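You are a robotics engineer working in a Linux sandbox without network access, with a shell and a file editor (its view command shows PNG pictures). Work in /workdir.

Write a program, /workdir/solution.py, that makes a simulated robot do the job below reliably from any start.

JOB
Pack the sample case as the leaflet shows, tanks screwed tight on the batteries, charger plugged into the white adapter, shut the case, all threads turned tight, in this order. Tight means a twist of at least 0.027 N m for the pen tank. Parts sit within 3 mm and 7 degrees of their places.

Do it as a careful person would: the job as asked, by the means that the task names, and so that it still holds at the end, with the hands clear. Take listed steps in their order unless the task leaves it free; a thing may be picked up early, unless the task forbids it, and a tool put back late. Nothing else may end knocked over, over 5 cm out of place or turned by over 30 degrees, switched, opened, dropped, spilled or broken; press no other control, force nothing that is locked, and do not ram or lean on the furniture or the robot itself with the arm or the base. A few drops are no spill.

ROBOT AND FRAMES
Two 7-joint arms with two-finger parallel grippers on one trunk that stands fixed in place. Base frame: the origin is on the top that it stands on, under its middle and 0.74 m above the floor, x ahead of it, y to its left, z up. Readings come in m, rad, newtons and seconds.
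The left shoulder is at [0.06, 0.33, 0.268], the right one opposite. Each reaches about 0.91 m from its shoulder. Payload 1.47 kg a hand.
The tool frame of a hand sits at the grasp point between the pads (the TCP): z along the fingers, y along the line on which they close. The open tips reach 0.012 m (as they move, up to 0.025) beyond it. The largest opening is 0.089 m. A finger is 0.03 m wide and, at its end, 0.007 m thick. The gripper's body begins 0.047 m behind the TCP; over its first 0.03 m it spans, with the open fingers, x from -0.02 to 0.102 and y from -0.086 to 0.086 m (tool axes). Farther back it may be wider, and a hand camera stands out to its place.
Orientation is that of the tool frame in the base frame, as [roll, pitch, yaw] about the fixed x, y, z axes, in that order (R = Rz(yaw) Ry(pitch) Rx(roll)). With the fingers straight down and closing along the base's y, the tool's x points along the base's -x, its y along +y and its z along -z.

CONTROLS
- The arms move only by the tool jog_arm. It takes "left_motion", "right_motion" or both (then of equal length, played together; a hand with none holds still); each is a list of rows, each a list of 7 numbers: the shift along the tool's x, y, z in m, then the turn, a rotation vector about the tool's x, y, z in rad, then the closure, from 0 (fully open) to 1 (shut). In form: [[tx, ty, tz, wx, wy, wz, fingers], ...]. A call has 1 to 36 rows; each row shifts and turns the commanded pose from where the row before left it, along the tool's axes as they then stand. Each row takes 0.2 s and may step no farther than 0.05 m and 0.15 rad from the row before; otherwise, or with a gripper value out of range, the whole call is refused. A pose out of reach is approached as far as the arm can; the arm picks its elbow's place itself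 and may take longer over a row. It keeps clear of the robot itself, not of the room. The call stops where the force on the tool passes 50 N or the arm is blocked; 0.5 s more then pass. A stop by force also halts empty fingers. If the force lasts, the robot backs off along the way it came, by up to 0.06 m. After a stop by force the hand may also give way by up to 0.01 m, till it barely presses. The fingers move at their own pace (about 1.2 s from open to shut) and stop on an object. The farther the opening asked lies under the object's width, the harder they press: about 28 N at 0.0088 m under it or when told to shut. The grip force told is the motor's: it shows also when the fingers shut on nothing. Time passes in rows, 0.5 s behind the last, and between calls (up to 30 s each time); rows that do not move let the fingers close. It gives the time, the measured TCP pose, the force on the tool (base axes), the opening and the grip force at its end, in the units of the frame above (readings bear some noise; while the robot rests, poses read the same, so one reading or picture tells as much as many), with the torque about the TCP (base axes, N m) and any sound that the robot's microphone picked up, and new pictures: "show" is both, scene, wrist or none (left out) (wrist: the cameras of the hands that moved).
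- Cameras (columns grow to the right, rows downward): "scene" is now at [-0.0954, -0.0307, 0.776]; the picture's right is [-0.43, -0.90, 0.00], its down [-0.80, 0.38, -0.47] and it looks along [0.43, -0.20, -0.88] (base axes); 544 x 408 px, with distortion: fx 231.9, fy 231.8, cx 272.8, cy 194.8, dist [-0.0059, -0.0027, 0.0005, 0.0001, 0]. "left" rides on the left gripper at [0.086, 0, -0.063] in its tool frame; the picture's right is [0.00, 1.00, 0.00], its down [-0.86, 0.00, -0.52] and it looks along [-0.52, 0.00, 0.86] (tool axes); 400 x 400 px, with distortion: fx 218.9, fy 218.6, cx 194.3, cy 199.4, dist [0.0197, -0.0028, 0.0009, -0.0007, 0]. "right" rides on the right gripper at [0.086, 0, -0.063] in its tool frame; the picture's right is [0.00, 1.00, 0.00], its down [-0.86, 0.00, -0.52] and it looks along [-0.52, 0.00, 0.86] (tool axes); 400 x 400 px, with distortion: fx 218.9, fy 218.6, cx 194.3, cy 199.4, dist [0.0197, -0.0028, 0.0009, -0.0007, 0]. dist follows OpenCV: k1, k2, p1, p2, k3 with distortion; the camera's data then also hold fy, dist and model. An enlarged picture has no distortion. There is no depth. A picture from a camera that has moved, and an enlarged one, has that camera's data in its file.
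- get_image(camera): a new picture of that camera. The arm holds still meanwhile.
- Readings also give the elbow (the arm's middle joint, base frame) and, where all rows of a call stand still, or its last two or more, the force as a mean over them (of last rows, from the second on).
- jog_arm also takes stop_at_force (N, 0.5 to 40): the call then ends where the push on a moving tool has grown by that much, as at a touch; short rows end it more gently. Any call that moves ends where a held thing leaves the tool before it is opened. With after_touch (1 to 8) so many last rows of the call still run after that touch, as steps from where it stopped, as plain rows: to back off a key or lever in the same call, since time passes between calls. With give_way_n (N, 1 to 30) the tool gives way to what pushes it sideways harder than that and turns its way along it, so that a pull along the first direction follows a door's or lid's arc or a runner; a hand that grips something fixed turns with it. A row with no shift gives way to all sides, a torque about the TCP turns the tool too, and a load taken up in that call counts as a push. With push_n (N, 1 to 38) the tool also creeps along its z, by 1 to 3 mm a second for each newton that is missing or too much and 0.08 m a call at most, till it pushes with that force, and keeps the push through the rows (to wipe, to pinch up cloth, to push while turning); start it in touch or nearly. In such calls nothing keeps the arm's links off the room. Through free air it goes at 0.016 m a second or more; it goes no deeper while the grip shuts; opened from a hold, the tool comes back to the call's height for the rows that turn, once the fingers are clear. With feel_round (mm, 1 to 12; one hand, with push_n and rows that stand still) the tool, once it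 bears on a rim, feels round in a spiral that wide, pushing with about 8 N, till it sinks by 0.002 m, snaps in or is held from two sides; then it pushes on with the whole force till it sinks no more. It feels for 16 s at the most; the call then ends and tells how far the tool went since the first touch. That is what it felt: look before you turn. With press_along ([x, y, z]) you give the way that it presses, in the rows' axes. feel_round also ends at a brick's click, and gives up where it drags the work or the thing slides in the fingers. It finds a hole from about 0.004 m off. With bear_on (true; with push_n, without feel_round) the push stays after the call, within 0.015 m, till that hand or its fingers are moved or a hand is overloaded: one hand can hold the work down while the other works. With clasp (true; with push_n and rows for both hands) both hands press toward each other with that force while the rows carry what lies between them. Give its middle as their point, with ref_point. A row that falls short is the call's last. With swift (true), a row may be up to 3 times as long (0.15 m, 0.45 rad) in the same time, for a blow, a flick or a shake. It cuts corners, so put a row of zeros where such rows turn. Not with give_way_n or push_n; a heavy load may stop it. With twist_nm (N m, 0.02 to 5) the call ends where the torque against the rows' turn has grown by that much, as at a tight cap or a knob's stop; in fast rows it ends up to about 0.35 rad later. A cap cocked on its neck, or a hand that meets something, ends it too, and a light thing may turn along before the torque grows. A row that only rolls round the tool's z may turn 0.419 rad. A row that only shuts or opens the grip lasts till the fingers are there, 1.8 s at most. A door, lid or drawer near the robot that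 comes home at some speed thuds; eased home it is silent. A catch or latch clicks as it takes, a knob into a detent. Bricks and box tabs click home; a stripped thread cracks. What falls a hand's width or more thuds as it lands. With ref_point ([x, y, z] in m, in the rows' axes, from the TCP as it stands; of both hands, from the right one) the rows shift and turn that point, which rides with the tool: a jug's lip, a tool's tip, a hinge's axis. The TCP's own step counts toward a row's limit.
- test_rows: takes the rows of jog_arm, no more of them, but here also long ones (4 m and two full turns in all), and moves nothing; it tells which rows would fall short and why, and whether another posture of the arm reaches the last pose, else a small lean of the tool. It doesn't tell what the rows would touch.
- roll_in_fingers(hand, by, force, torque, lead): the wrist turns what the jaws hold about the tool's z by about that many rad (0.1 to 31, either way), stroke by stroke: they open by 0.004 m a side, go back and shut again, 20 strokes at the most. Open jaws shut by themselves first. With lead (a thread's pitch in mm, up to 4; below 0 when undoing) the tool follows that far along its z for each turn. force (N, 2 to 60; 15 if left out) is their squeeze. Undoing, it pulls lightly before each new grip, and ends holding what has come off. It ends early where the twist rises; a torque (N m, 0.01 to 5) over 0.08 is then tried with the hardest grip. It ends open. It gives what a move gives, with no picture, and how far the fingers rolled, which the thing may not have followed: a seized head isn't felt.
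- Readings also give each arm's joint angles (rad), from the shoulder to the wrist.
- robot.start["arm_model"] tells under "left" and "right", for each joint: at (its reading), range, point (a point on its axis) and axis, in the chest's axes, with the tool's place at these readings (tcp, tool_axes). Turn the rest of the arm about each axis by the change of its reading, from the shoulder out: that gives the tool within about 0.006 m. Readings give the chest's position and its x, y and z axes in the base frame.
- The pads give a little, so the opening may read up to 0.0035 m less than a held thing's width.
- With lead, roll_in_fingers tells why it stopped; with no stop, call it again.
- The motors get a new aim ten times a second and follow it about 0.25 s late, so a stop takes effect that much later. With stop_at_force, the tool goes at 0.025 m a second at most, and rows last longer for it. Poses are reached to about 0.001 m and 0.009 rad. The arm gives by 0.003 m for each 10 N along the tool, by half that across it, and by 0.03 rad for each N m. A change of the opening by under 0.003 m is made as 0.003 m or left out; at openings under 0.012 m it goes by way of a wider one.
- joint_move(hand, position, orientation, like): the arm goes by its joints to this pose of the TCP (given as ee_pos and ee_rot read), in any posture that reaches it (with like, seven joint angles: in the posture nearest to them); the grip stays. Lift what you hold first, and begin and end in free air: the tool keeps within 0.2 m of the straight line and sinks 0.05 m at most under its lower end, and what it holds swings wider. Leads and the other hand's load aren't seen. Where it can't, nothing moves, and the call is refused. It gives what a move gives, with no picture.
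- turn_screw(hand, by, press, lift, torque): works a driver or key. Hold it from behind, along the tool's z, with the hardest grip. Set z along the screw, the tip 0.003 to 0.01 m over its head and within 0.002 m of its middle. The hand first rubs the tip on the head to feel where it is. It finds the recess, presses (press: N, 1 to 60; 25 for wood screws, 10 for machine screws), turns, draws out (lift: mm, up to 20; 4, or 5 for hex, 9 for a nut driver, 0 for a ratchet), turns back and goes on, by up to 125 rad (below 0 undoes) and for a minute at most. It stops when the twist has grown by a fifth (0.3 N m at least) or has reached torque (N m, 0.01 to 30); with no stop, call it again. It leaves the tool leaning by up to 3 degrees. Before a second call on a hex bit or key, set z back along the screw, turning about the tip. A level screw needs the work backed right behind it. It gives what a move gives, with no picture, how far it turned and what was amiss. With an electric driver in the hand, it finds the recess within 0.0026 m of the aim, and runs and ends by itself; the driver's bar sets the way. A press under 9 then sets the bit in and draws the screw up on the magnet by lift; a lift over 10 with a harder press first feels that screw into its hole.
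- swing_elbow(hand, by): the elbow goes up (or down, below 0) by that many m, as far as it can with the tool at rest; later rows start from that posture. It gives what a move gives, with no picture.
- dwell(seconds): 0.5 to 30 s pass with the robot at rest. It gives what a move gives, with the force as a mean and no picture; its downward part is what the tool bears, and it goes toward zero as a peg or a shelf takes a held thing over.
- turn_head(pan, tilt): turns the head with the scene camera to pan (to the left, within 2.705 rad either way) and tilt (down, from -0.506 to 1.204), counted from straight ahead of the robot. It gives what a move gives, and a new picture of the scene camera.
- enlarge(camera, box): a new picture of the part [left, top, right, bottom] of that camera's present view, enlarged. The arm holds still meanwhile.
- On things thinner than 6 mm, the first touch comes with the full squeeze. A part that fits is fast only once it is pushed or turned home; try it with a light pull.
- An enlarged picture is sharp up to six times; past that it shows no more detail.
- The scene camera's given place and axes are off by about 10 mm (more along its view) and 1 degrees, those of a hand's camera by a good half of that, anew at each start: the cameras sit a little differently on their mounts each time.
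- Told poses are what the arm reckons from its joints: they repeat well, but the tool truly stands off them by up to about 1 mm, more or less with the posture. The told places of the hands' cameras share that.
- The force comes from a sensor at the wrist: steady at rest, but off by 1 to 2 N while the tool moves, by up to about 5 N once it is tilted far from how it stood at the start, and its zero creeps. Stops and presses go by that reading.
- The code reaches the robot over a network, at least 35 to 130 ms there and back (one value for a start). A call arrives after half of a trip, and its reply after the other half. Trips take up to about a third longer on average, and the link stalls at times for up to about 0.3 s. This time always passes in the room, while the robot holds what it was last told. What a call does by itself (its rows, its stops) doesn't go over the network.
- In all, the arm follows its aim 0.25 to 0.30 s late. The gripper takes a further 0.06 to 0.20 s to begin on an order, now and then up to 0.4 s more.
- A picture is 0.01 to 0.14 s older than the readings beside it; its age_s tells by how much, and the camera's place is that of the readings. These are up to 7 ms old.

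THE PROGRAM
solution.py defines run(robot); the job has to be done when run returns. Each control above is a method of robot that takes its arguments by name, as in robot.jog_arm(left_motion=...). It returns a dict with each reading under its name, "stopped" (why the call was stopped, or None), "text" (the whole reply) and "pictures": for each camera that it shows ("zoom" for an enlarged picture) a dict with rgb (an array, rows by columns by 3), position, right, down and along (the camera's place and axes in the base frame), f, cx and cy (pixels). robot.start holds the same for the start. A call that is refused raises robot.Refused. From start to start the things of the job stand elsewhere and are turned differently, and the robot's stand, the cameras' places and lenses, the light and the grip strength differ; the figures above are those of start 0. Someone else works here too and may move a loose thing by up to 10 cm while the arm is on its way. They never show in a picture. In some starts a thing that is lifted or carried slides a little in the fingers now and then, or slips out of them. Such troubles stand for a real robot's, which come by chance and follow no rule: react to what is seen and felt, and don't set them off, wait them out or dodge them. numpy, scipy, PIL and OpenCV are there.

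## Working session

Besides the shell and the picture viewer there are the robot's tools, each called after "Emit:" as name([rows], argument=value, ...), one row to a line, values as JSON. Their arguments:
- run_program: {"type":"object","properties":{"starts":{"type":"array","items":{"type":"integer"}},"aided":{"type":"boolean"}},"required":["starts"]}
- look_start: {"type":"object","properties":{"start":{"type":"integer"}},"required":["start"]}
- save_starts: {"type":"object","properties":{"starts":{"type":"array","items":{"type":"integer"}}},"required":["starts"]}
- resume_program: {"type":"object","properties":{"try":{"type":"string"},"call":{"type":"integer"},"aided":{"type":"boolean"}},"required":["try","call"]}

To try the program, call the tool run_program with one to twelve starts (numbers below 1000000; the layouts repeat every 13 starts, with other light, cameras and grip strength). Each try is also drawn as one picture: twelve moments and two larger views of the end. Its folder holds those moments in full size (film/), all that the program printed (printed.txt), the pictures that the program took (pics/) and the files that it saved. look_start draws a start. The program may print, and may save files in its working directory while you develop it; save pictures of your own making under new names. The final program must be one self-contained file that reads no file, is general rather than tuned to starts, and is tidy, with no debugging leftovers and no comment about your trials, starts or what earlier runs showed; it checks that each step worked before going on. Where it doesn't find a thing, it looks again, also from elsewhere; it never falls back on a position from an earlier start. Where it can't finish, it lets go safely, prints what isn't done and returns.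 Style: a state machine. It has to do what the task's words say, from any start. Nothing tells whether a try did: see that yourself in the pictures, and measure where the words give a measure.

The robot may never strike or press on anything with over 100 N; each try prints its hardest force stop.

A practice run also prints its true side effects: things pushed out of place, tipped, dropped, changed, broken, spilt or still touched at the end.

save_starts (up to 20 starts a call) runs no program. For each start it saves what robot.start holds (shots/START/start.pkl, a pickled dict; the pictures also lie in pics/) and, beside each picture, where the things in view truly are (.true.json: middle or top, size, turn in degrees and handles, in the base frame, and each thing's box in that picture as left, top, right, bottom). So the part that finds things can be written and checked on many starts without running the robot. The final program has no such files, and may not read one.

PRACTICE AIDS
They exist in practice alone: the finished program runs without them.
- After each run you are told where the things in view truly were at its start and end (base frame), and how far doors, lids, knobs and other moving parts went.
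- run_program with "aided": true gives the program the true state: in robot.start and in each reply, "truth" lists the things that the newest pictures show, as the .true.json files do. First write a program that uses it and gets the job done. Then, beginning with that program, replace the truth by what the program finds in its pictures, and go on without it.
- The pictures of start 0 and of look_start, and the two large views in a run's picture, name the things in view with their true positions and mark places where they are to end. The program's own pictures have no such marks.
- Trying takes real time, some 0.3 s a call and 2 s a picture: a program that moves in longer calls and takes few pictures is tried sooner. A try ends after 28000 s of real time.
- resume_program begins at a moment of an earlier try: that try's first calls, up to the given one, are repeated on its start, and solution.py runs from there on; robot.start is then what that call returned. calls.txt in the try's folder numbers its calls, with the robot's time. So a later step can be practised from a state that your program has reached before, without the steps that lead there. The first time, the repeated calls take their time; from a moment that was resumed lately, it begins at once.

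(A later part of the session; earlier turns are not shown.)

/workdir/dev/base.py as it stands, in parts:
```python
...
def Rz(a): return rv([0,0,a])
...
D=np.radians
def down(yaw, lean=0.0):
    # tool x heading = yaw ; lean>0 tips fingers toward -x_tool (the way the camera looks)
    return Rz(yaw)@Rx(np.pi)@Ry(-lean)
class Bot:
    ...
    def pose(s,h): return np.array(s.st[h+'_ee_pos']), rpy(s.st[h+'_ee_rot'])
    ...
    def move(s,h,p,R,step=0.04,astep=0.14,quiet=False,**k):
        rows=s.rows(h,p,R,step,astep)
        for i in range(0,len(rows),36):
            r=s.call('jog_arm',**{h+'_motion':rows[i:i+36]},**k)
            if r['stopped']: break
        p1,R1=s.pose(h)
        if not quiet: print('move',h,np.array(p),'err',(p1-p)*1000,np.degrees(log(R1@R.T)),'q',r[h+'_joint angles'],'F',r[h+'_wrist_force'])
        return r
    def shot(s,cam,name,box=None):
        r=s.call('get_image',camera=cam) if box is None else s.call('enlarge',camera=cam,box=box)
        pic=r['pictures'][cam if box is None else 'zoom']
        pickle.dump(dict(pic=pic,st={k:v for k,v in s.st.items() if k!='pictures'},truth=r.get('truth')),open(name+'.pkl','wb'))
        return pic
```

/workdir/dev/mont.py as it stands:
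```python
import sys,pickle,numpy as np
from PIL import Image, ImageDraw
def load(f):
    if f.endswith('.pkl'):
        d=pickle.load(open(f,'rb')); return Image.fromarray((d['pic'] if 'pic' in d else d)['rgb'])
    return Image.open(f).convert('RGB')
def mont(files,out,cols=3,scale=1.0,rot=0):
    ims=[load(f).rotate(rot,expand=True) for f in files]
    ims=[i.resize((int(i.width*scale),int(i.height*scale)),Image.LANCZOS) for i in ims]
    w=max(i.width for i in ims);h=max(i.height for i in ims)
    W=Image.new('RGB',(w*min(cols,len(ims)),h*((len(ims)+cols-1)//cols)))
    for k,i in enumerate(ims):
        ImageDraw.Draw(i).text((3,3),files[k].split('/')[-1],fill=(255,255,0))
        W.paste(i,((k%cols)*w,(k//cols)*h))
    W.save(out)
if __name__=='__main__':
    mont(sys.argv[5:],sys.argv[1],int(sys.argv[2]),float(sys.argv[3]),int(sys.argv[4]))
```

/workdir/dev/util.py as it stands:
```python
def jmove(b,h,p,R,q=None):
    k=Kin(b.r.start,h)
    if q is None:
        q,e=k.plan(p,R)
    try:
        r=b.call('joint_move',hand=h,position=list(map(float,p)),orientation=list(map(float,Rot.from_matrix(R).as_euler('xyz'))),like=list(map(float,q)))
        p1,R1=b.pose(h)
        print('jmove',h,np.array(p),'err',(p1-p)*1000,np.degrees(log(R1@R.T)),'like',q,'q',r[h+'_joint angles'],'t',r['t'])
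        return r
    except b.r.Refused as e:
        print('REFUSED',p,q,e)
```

View /workdir/pics/m1.png

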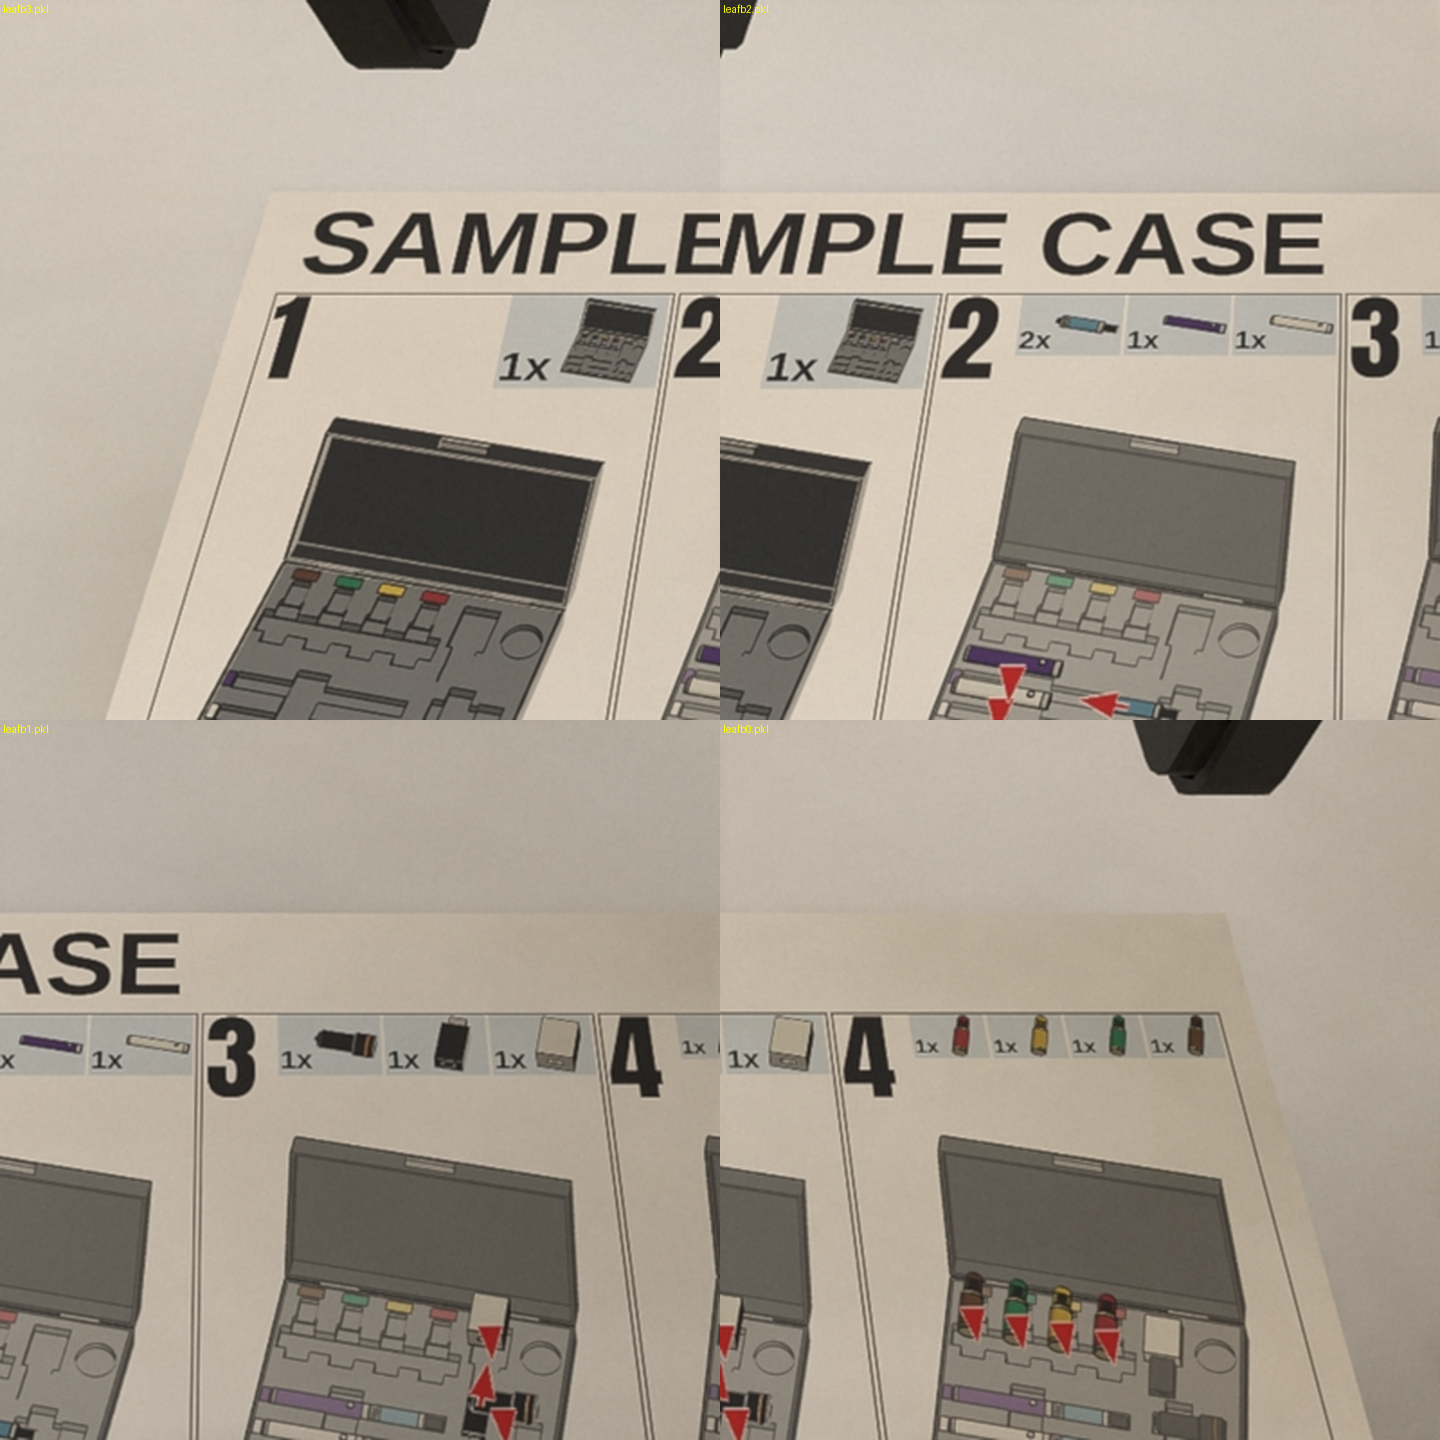

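View /workdir/pics/m2.png

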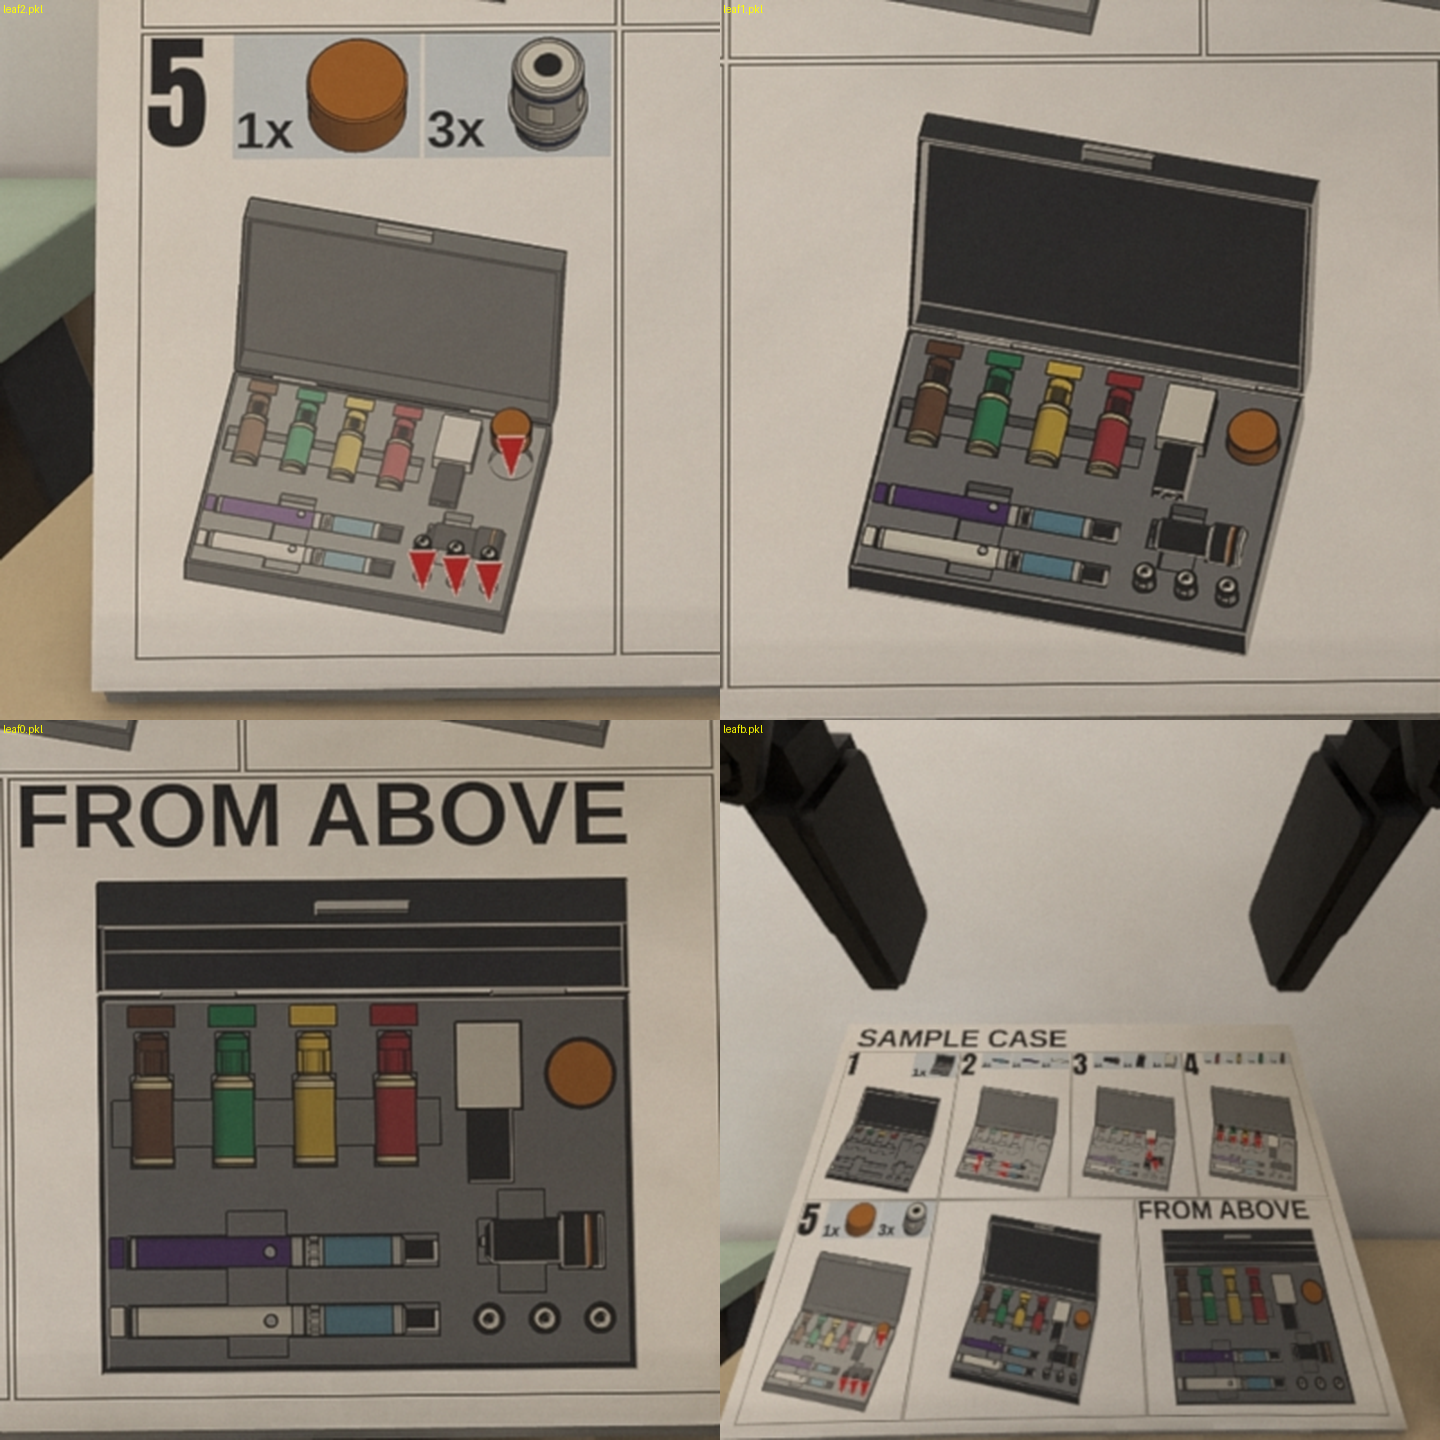

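View /workdir/pics/m3.png

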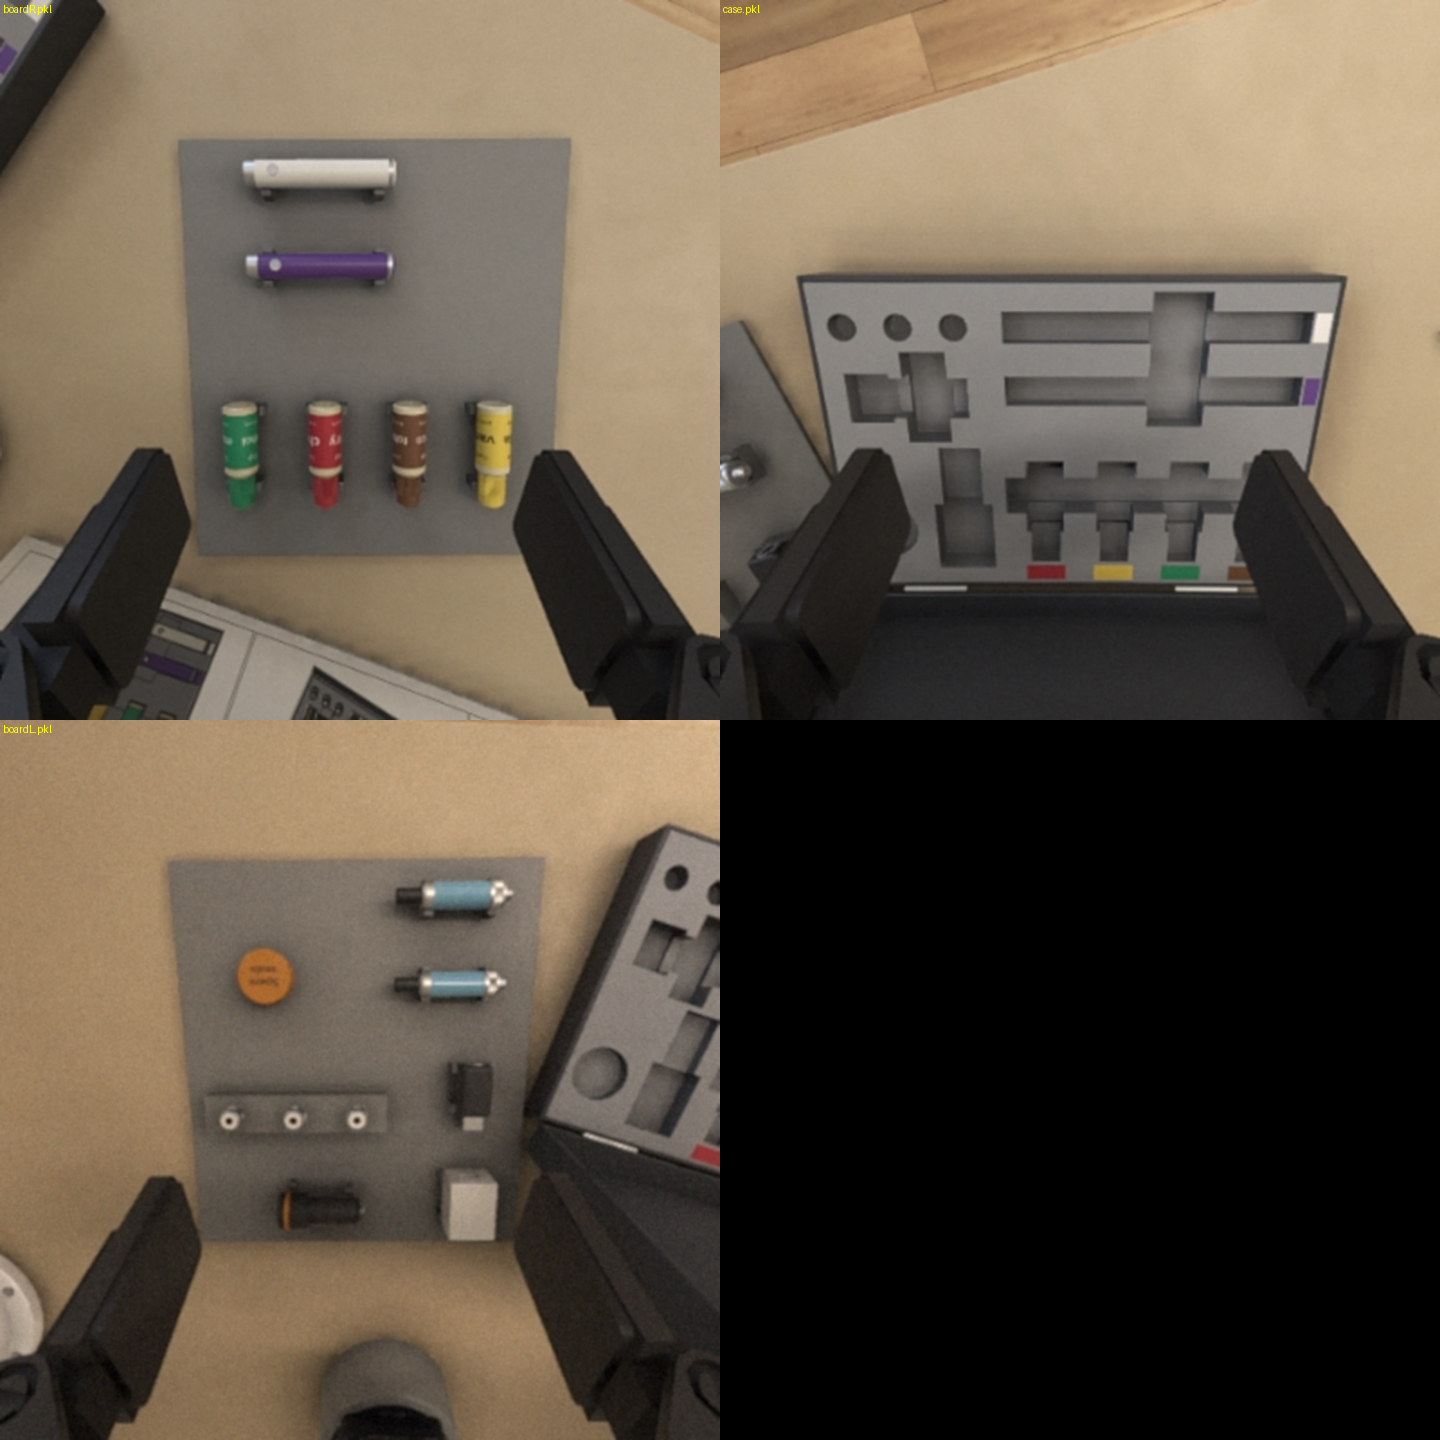

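```bash
cd /workdir && cat >> dev/util.py <<'EOF'
CAMP=np.array([0.086,0,-0.063]); CAMA=np.arctan2(0.5161,0.8565)
def proj(pic,P):
    d=np.atleast_2d(P)-pic['position']
    z=d@pic['along']
    return np.c_[pic['cx']+pic['f']*(d@pic['right'])/z, pic['cy']+pic['f']*(d@pic['down'])/z]
def view_pose(target,yaw,off,dist):
    # camera's axis through target; off = angle of the view from the vertical (camera on the yaw side)
    R=down(yaw,off-CAMA)
    al=R@np.array([-np.sin(CAMA),0,np.cos(CAMA)])
    return np.array(target)-dist*al-R@CAMP,R
def zoom_at(b,h,P,size,name):
    p,R=b.pose(h)
    c=R.T@(np.array(P)-p)-CAMP
    z=c@[-np.sin(CAMA),0,np.cos(CAMA)]
    u=194.3+218.9*c[1]/z; v=199.4+218.9*(c@[-np.cos(CAMA),0,-np.sin(CAMA)])/z
    r=max(33,218.9*size/2/z)
    u=np.clip(u,r,400-r);v=np.clip(v,r,400-r)
    return b.shot(h,name,[int(u-r),int(v-r),int(u-r)+int(2*r),int(v-r)+int(2*r)])
EOF
cat > dev/e1.py <<'EOF'
def run(robot):
    b=Bot(robot)
    r=jmove(b,'right',[0.42,-0.6,0.3],down(D(-30)))
    jmove(b,'left',[0.35,0.1,0.3],down(D(-30)))
    L=dict(tank=[0.372, -0.016, 0.02],tin=[0.321, 0.093, 0.014],coil=[0.234, 0.074, 0.02],car=[0.168, 0.054, 0.02],chg=[0.252, -0.04, 0.02],adp=[0.178, -0.044, 0.02])
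    for n,P in L.items():
        for k,(yaw,off,dist) in enumerate([(3,0,0.17),(3,55,0.19),(93,50,0.2)]):
            if k==2 and n in('tin','coil'): continue
            p,R=view_pose(P,D(yaw),D(off),dist)
            if n in('adp','car') and k==1: p,R=view_pose(P,D(yaw),D(50),0.2)
            b.move('left',p,R,quiet=True)
            zoom_at(b,'left',P,0.05 if n in('tin','coil') else 0.08,f'{n}{k}')
        p,R=b.pose('left')
        b.move('left',p+[0,0,0.05],down(0),quiet=True)
    b.move('left',[0.35,0.2,0.3],down(0))
    L=dict(bat=[0.31, -0.514, 0.02],bot=[0.182, -0.625, 0.02])
    for n,P in L.items():
        for k,(yaw,off,dist) in enumerate([(23,0,0.17),(23,55,0.19),(-67 if n=='bot' else 100,55,0.2)]):
            p,R=view_pose(P,D(yaw),D(off),dist)
            b.move('right',p+[0,0,0.1],R,quiet=True)
            b.move('right',p,R)
            zoom_at(b,'right',P,0.1,f'{n}{k}')
        p,R=b.pose('right')
        b.move('right',p+[0,0,0.1],down(0),quiet=True)
    b.move('right',[0.4,-0.5,0.3],down(0))
    b.move('right',[0.4,-0.27,0.3],down(0))
    C=np.array([0.294,-0.224,0.025]); Rc=Rz(D(-15))
    for k,(yaw,off,dist) in enumerate([(-15,10,0.22),(-15,35,0.24),(-45,30,0.24),(15,30,0.24),(-15,55,0.26)]):
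        p,R=view_pose(C+Rc@[0.03,0,0],D(yaw),D(off),dist)
        b.move('right',p,R)
        zoom_at(b,'right',C,0.29,f'case{k}')
        if k<2:
          for j,o in enumerate([(0.04,0.06),(0.04,-0.06),(-0.04,0.06),(-0.04,-0.06)]):
            zoom_at(b,'right',C+Rc@[*o,0],0.14,f'case{k}_{j}')
    b.move('right',[0.45,-0.26,0.2],down(D(-15),D(45)))
    b.shot('right','lid')
    zoom_at(b,'right',[0.19,-0.196,0.2],0.1,f'lid1')
EOF
cat dev/base.py dev/kin.py dev/util.py dev/e1.py > solution.py
```

```text
(no output)
```

Emit:
run_program(starts=[0])

```text
start 0: the program ran to its end; ended at 107 s after 84 calls; force stops 0; side effects: none; picture: runs/006_start0/film.png
truly, at the start (base frame, m): sample case middle [0.294, -0.224, 0.013], turned 75.0 degrees; white pen battery middle [0.31, -0.514, 0.02], turned -157.0 degrees; purple pen battery middle [0.264, -0.534, 0.02], turned -157.0 degrees; cherry sample bottle middle [0.162, -0.579, 0.02], turned -67.0 degrees; white mains adapter middle [0.178, -0.044, 0.02], turned 93.0 degrees; car adapter middle [0.168, 0.054, 0.02], turned -177.0 degrees; seal tin middle [0.321, 0.093, 0.014], turned 93.0 degrees; pen tank middle [0.372, -0.016, 0.02], turned -177.0 degrees; pen tank middle [0.322, -0.018, 0.02], turned -177.0 degrees; plug-in charger middle [0.252, -0.04, 0.02], turned 93.0 degrees; parts board middle [0.264, 0.035, 0.009], turned 93.0 degrees; sample case lid middle [0.179, -0.194, 0.113], turned to 98.0 degrees (shut 0.0, open 100.0)
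truly, at the end (base frame, m): sample case middle [0.286, -0.258, 0.013], turned 88.0 degrees; tobacco sample bottle middle [0.182, -0.625, 0.02], turned -67.0 degrees; vanilla sample bottle middle [0.202, -0.671, 0.02], turned -67.0 degrees; cherry sample bottle middle [0.162, -0.579, 0.02], turned -67.0 degrees; white mains adapter middle [0.178, -0.044, 0.02], turned 93.0 degrees; car adapter middle [0.168, 0.054, 0.02], turned -177.0 degrees; spare coil middle [0.236, 0.034, 0.02], turned 93.0 degrees; spare coil middle [0.234, 0.074, 0.02], turned 93.0 degrees; spare coil middle [0.232, 0.114, 0.02], turned 93.0 degrees; seal tin middle [0.321, 0.093, 0.014], turned 93.0 degrees; pen tank middle [0.372, -0.016, 0.02], turned -177.0 degrees; pen tank middle [0.322, -0.018, 0.02], turned -177.0 degrees; plug-in charger middle [0.252, -0.04, 0.02], turned 93.0 degrees; sample case lid middle [0.188, -0.255, 0.117], turned to 84.3 degrees (shut 0.0, open 100.0); parts board middle [0.264, 0.035, 0.009], turned 93.0 degrees; parts board middle [0.226, -0.584, 0.009], turned 113.0 degrees
truly, parts that move: sample case lid turns from 0 (shut) to 100 (open) degrees: 98 at the start, 84.3 to 99.3 on the way, 84.3 at the end
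ocked (forearm on something outside); the commanded pose is now the measured one
move left [0.35 0.2  0.3 ] err [ 0.6  0.2 -0.2] [ 0.2058 -0.0002 -0.1146] q [0.234, -0.557, 0.147, 2.339, 0.075, 1.358, 0.34] F [-0.1, 0.0, -0.6]
move right [ 0.2721 -0.5301  0.0917] err [-1.0252  0.8769 -0.0535] [0.2242 0.3009 0.17  ] q [-0.291, -0.546, -0.871, 2.948, 0.253, 0.545, -1.71] F [-0.7, -0.8, 0.1]
move right [ 0.3574 -0.4939  0.1063] err [-0.8857  0.686  -0.8749] [0.2863 0.2083 0.2232] q [-0.394, 0.0, 0.056, 2.412, -0.312, 1.073, -0.546] F [0.5, 0.3, 0.2]
move right [ 0.2996 -0.4552  0.112 ] err [-0.2385  0.937   0.5894] [ 0.0029  0.1915 -0.2742] q [-0.237, -0.667, -0.037, 3.035, -0.649, 0.698, -1.52] F [0.0, 0.6, -0.4]
move right [ 0.1441 -0.6411  0.0917] err [0.1748 0.5769 0.4465] [ 0.1092 -0.3081  0.0208] q [-0.175, -0.583, -1.464, 2.616, -0.101, 0.826, -1.874] F [-0.6, -0.7, 0.4]
move right [ 0.2294 -0.6049  0.1063] err [ 0.1143  0.186  -0.5749] [-0.1263  0.2187 -0.0678] q [-0.445, -0.173, -0.347, 2.606, -0.562, 0.949, -0.792] F [0.3, 0.4, 0.1]
move right [ 0.2053 -0.6799  0.112 ] err [ 0.3853  1.426  -1.1106] [0.2633 0.0214 0.0413] q [-0.658, 0.222, -0.538, 2.135, 0.103, 1.243, -0.096] F [-0.8, -0.3, 0.5]
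move right [ 0.4 -0.5  0.3] err [-0.6 -0.5  0.1] [-0.0914 -0.1145 -0.1147] q [-0.351, -0.34, -0.098, 2.175, -0.035, 1.304, -0.433] F [0.0, -0.5, 0.3]
move right [ 0.4  -0.27  0.3 ] err [-1.3  0.   0.4] [-0.206  -0.1144 -0.1148] q [-0.178, -0.485, 0.286, 2.272, 0.133, 1.337, 0.047] F [-0.5, -0.1, 0.2]
move right [ 0.3042 -0.2267  0.152 ] err [-0.543  -0.5554 -0.0502] [ 0.1823 -0.0618  0.349 ] q [0.089, -1.066, 0.649, 3.058, 0.433, 0.799, 0.511] F [-0.8, -0.4, 0.0]
move right [ 0.3689 -0.2441  0.1646] err [0.5977 0.97   0.164 ] [-0.0962 -0.0075  0.1093] q [-0.243, -0.426, 0.478, 2.588, 0.26, 1.016, 0.307] F [0.0, -0.1, 0.2]
move right [ 0.3479 -0.2567  0.1682] err [-0.0634  0.3502 -0.1484] [ 0.1273  0.2547 -0.4943] q [-0.297, -0.625, 0.538, 2.707, 0.347, 1.011, 0.761] F [-0.1, -0.1, -0.1]
move right [ 0.357  -0.2227  0.1682] err [ 0.2279 -0.3442  0.6516] [ 0.0673 -0.1178  0.4705] q [-0.061, -0.517, 0.396, 2.67, 0.237, 0.946, -0.119] F [0.1, -0.4, 0.2]
move right [ 0.4281 -0.2599  0.1514] err [-0.2885 -0.7711 -0.5252] [ 0.101   0.0544 -0.1632] q [-0.257, 0.096, 0.363, 2.143, 0.122, 1.302, 0.319] F [-0.3, 0.3, 0.5]
move right [ 0.45 -0.26  0.2 ] err [-0.3  0.8  0.8] [-0.1182 -0.3479  0.0124] q [-0.248, 0.419, 0.346, 1.656, 0.133, 1.82, 0.368] F [-0.8, -0.1, 0.7]
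```

```bash
cd /workdir; R=$(ls -d runs/* | tail -1); python3 dev/mont.py pics/m1.png 3 1.2 0 $R/{tank,chg,adp,car}{0,1,2}.pkl;  python3 dev/mont.py pics/m2.png 3 1.2 0 $R/{bat,bot}{0,1,2}.pkl $R/{tin,coil}{0,1}.pkl $R/lid.pkl $R/lid1.pkl
```

```text
(no output)
```

View /workdir/pics/m1.png

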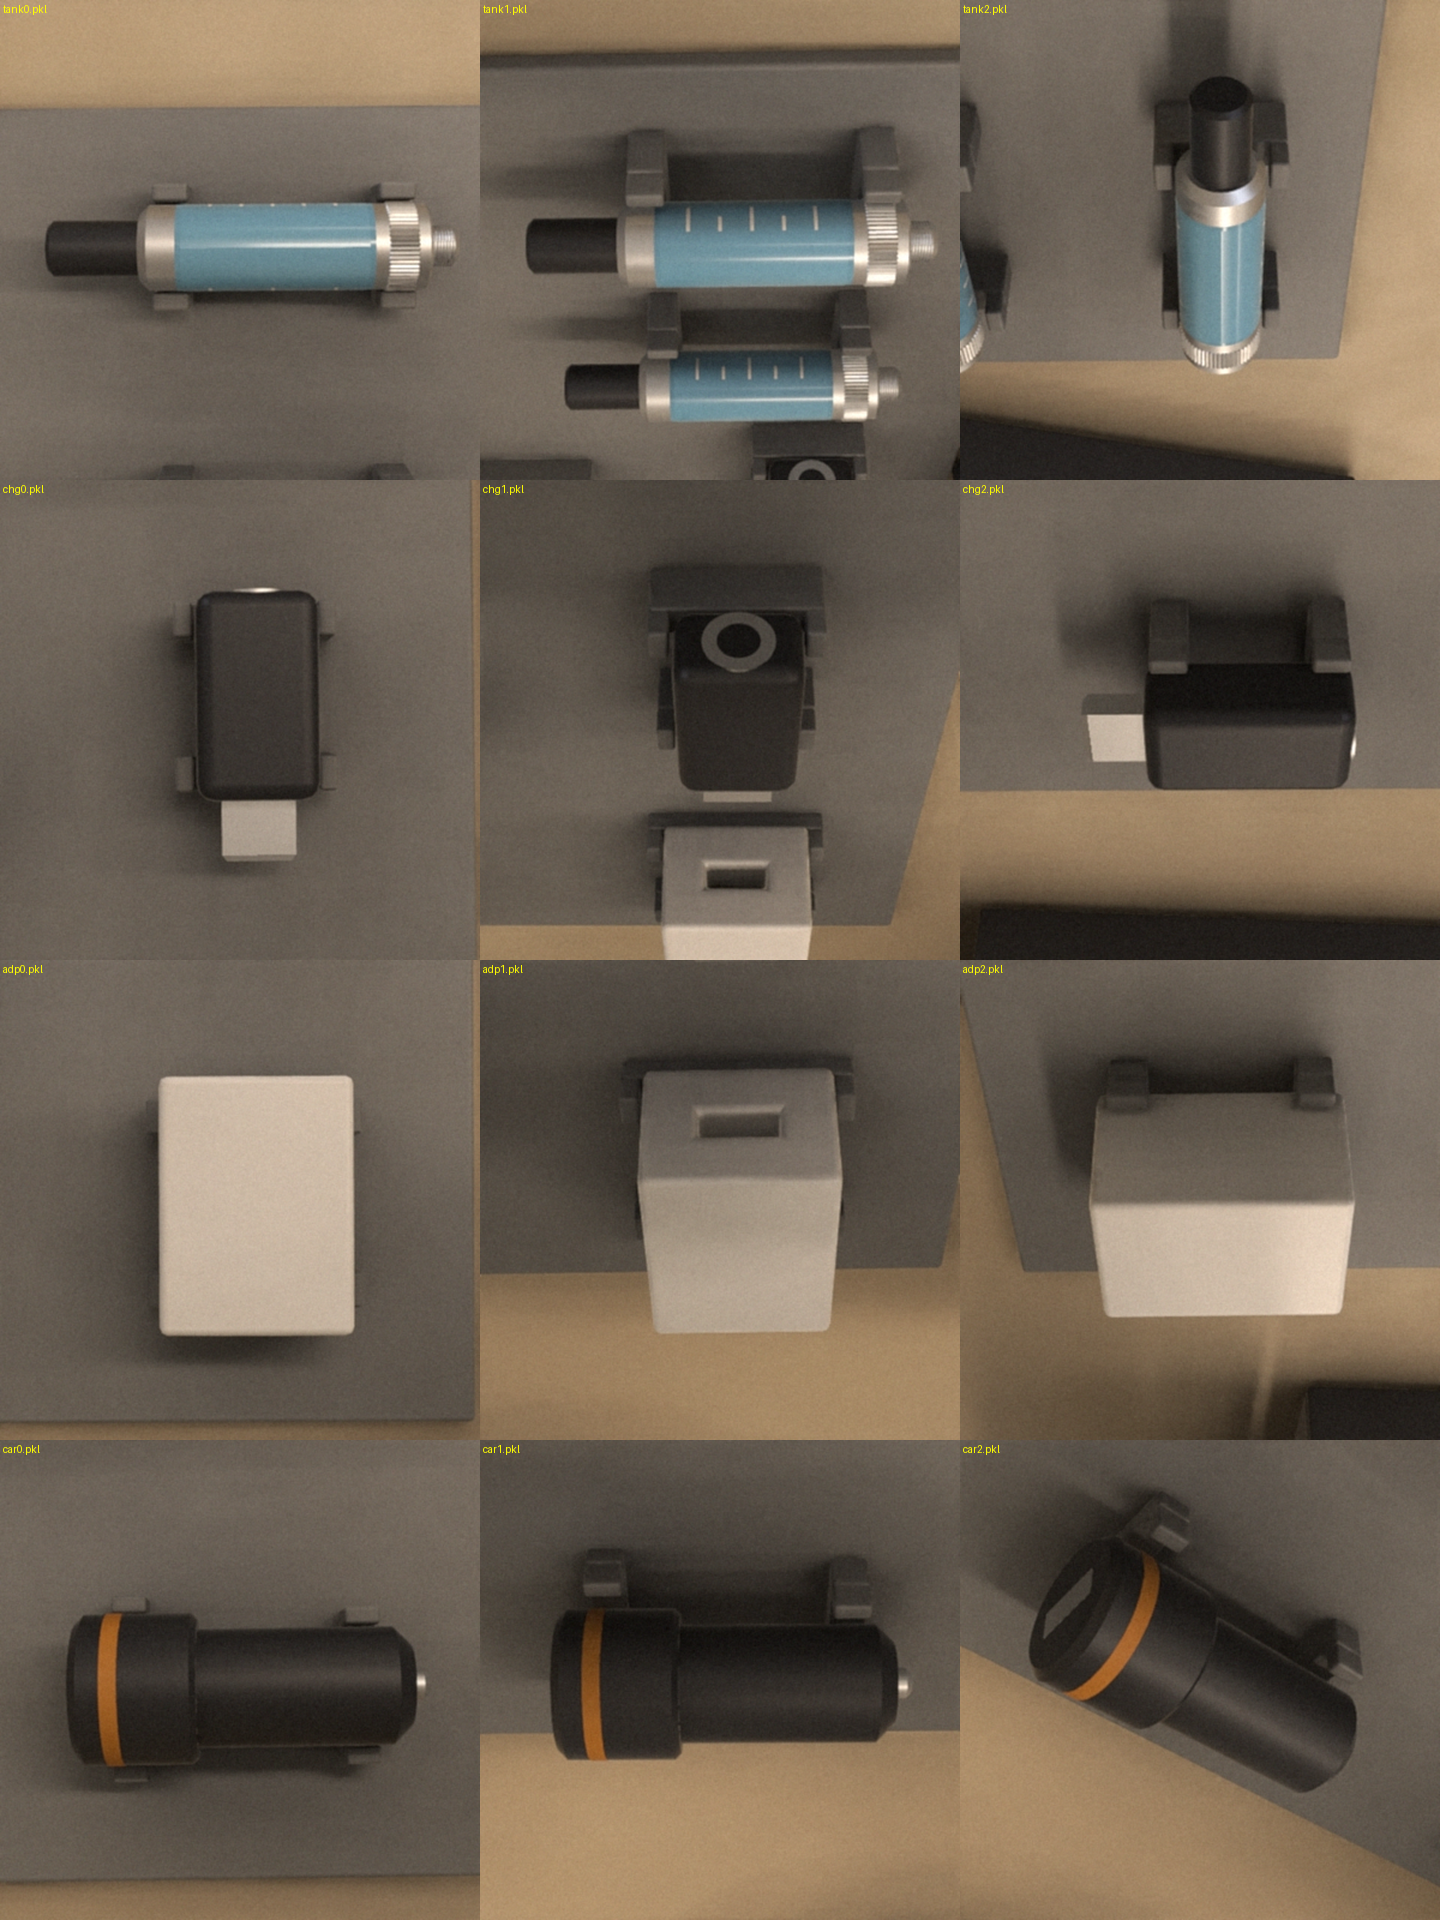

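View /workdir/pics/m2.png

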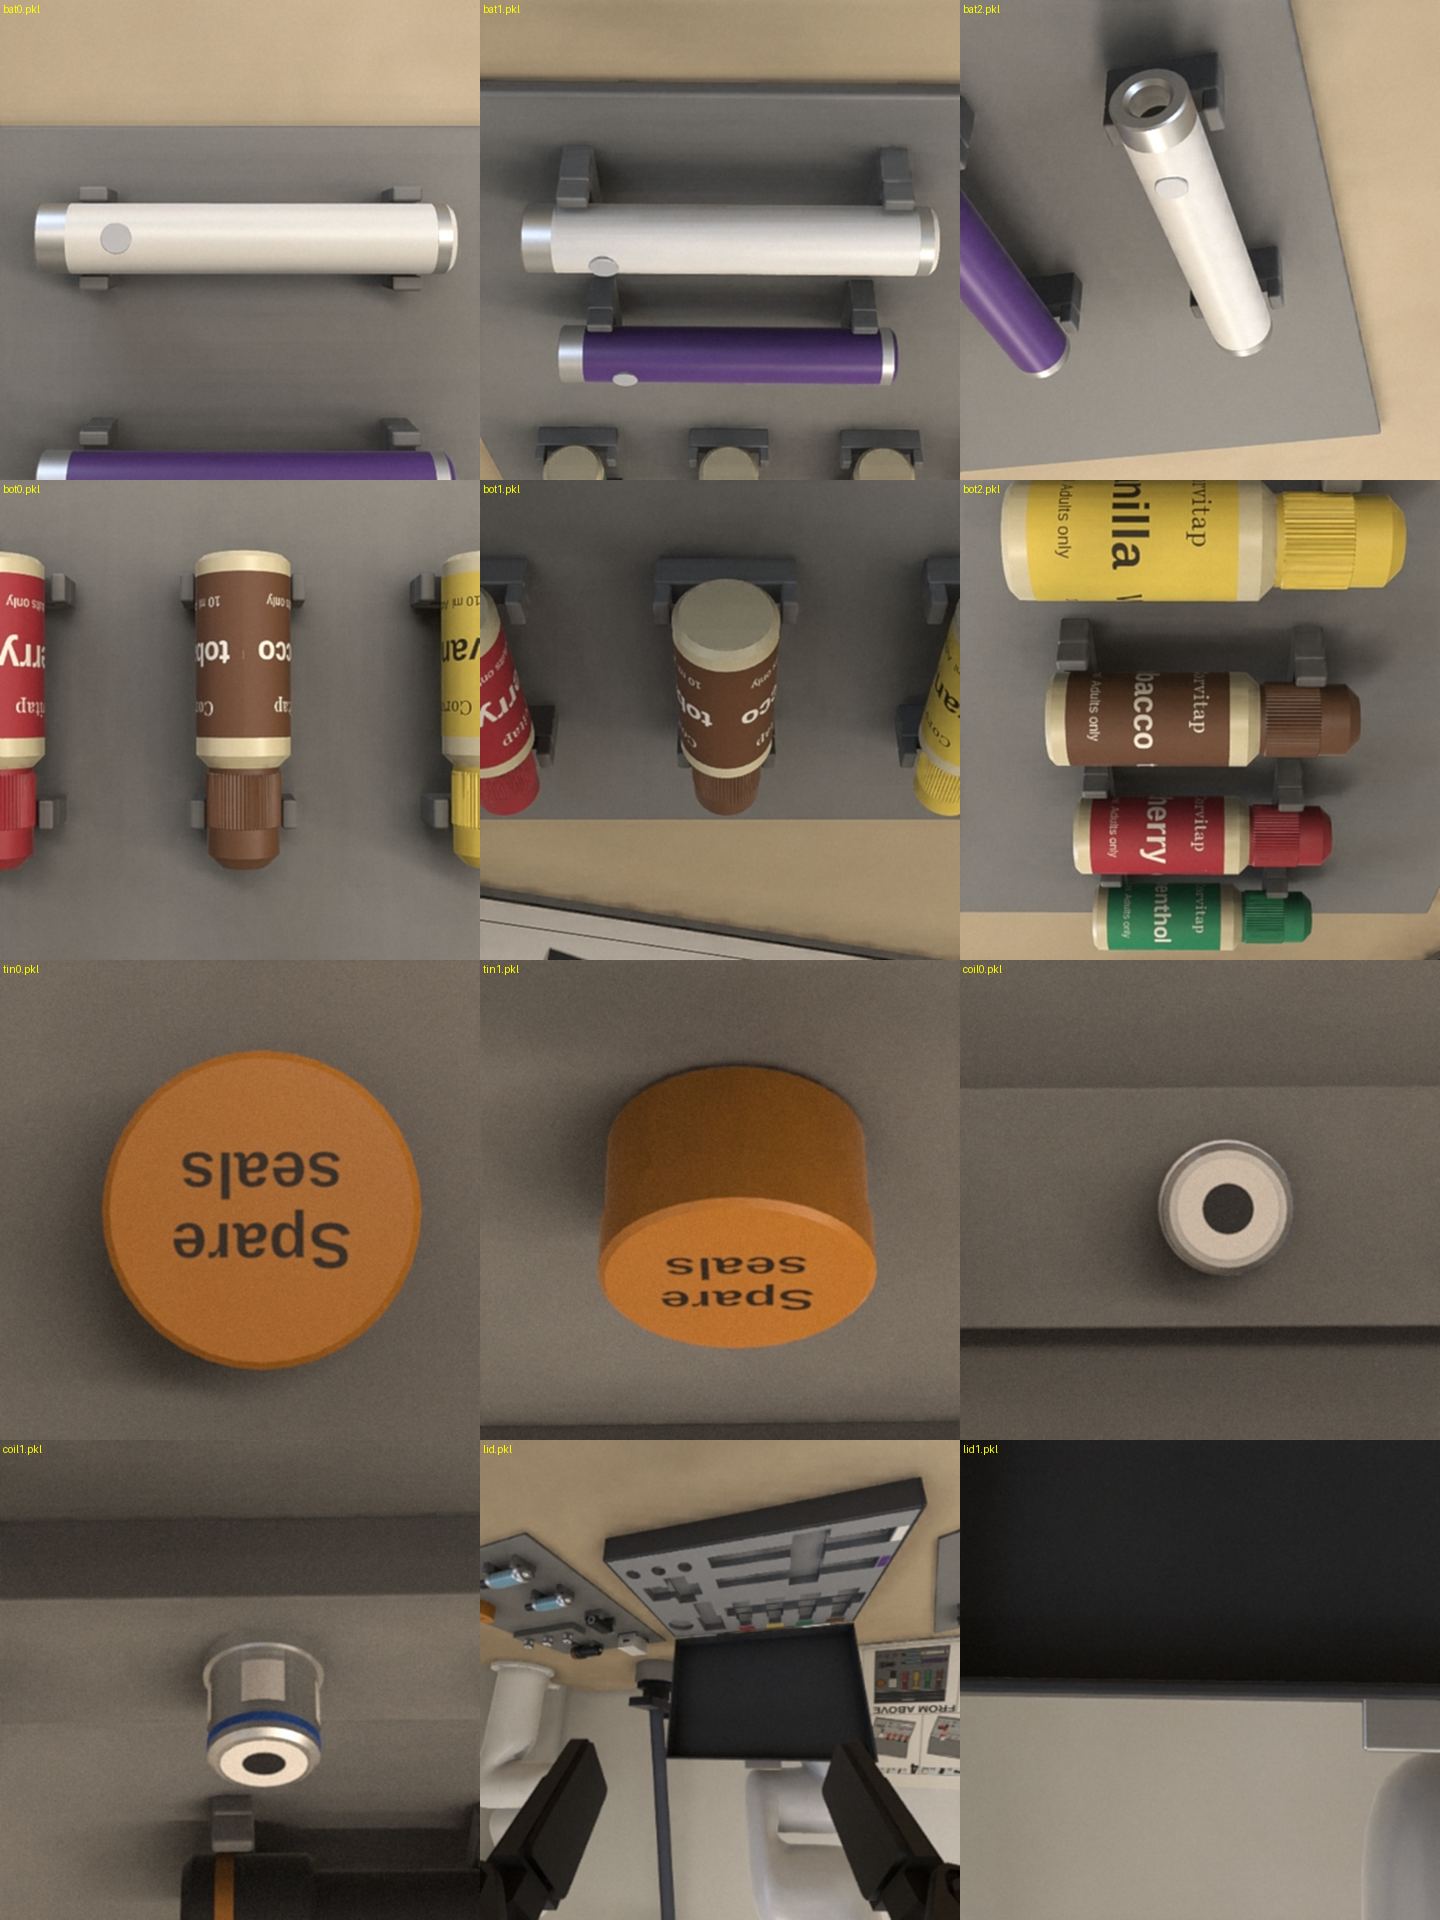

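```bash
cd /workdir; R=runs/006_start0; grep -i stop $R/printed.txt; python3 dev/mont.py pics/m1.png 3 1.3 0 $R/case0.pkl $R/case0_{0,1,2,3}.pkl $R/case1.pkl
```

```text
STOP jog_arm stopped in row 7 (left hand): the arm was blocked (forearm on something outside); the commanded pose is now the measured one
STOP jog_arm stopped in row 4 (left hand): the arm was blocked (forearm on something outside); the commanded pose is now the measured one
```

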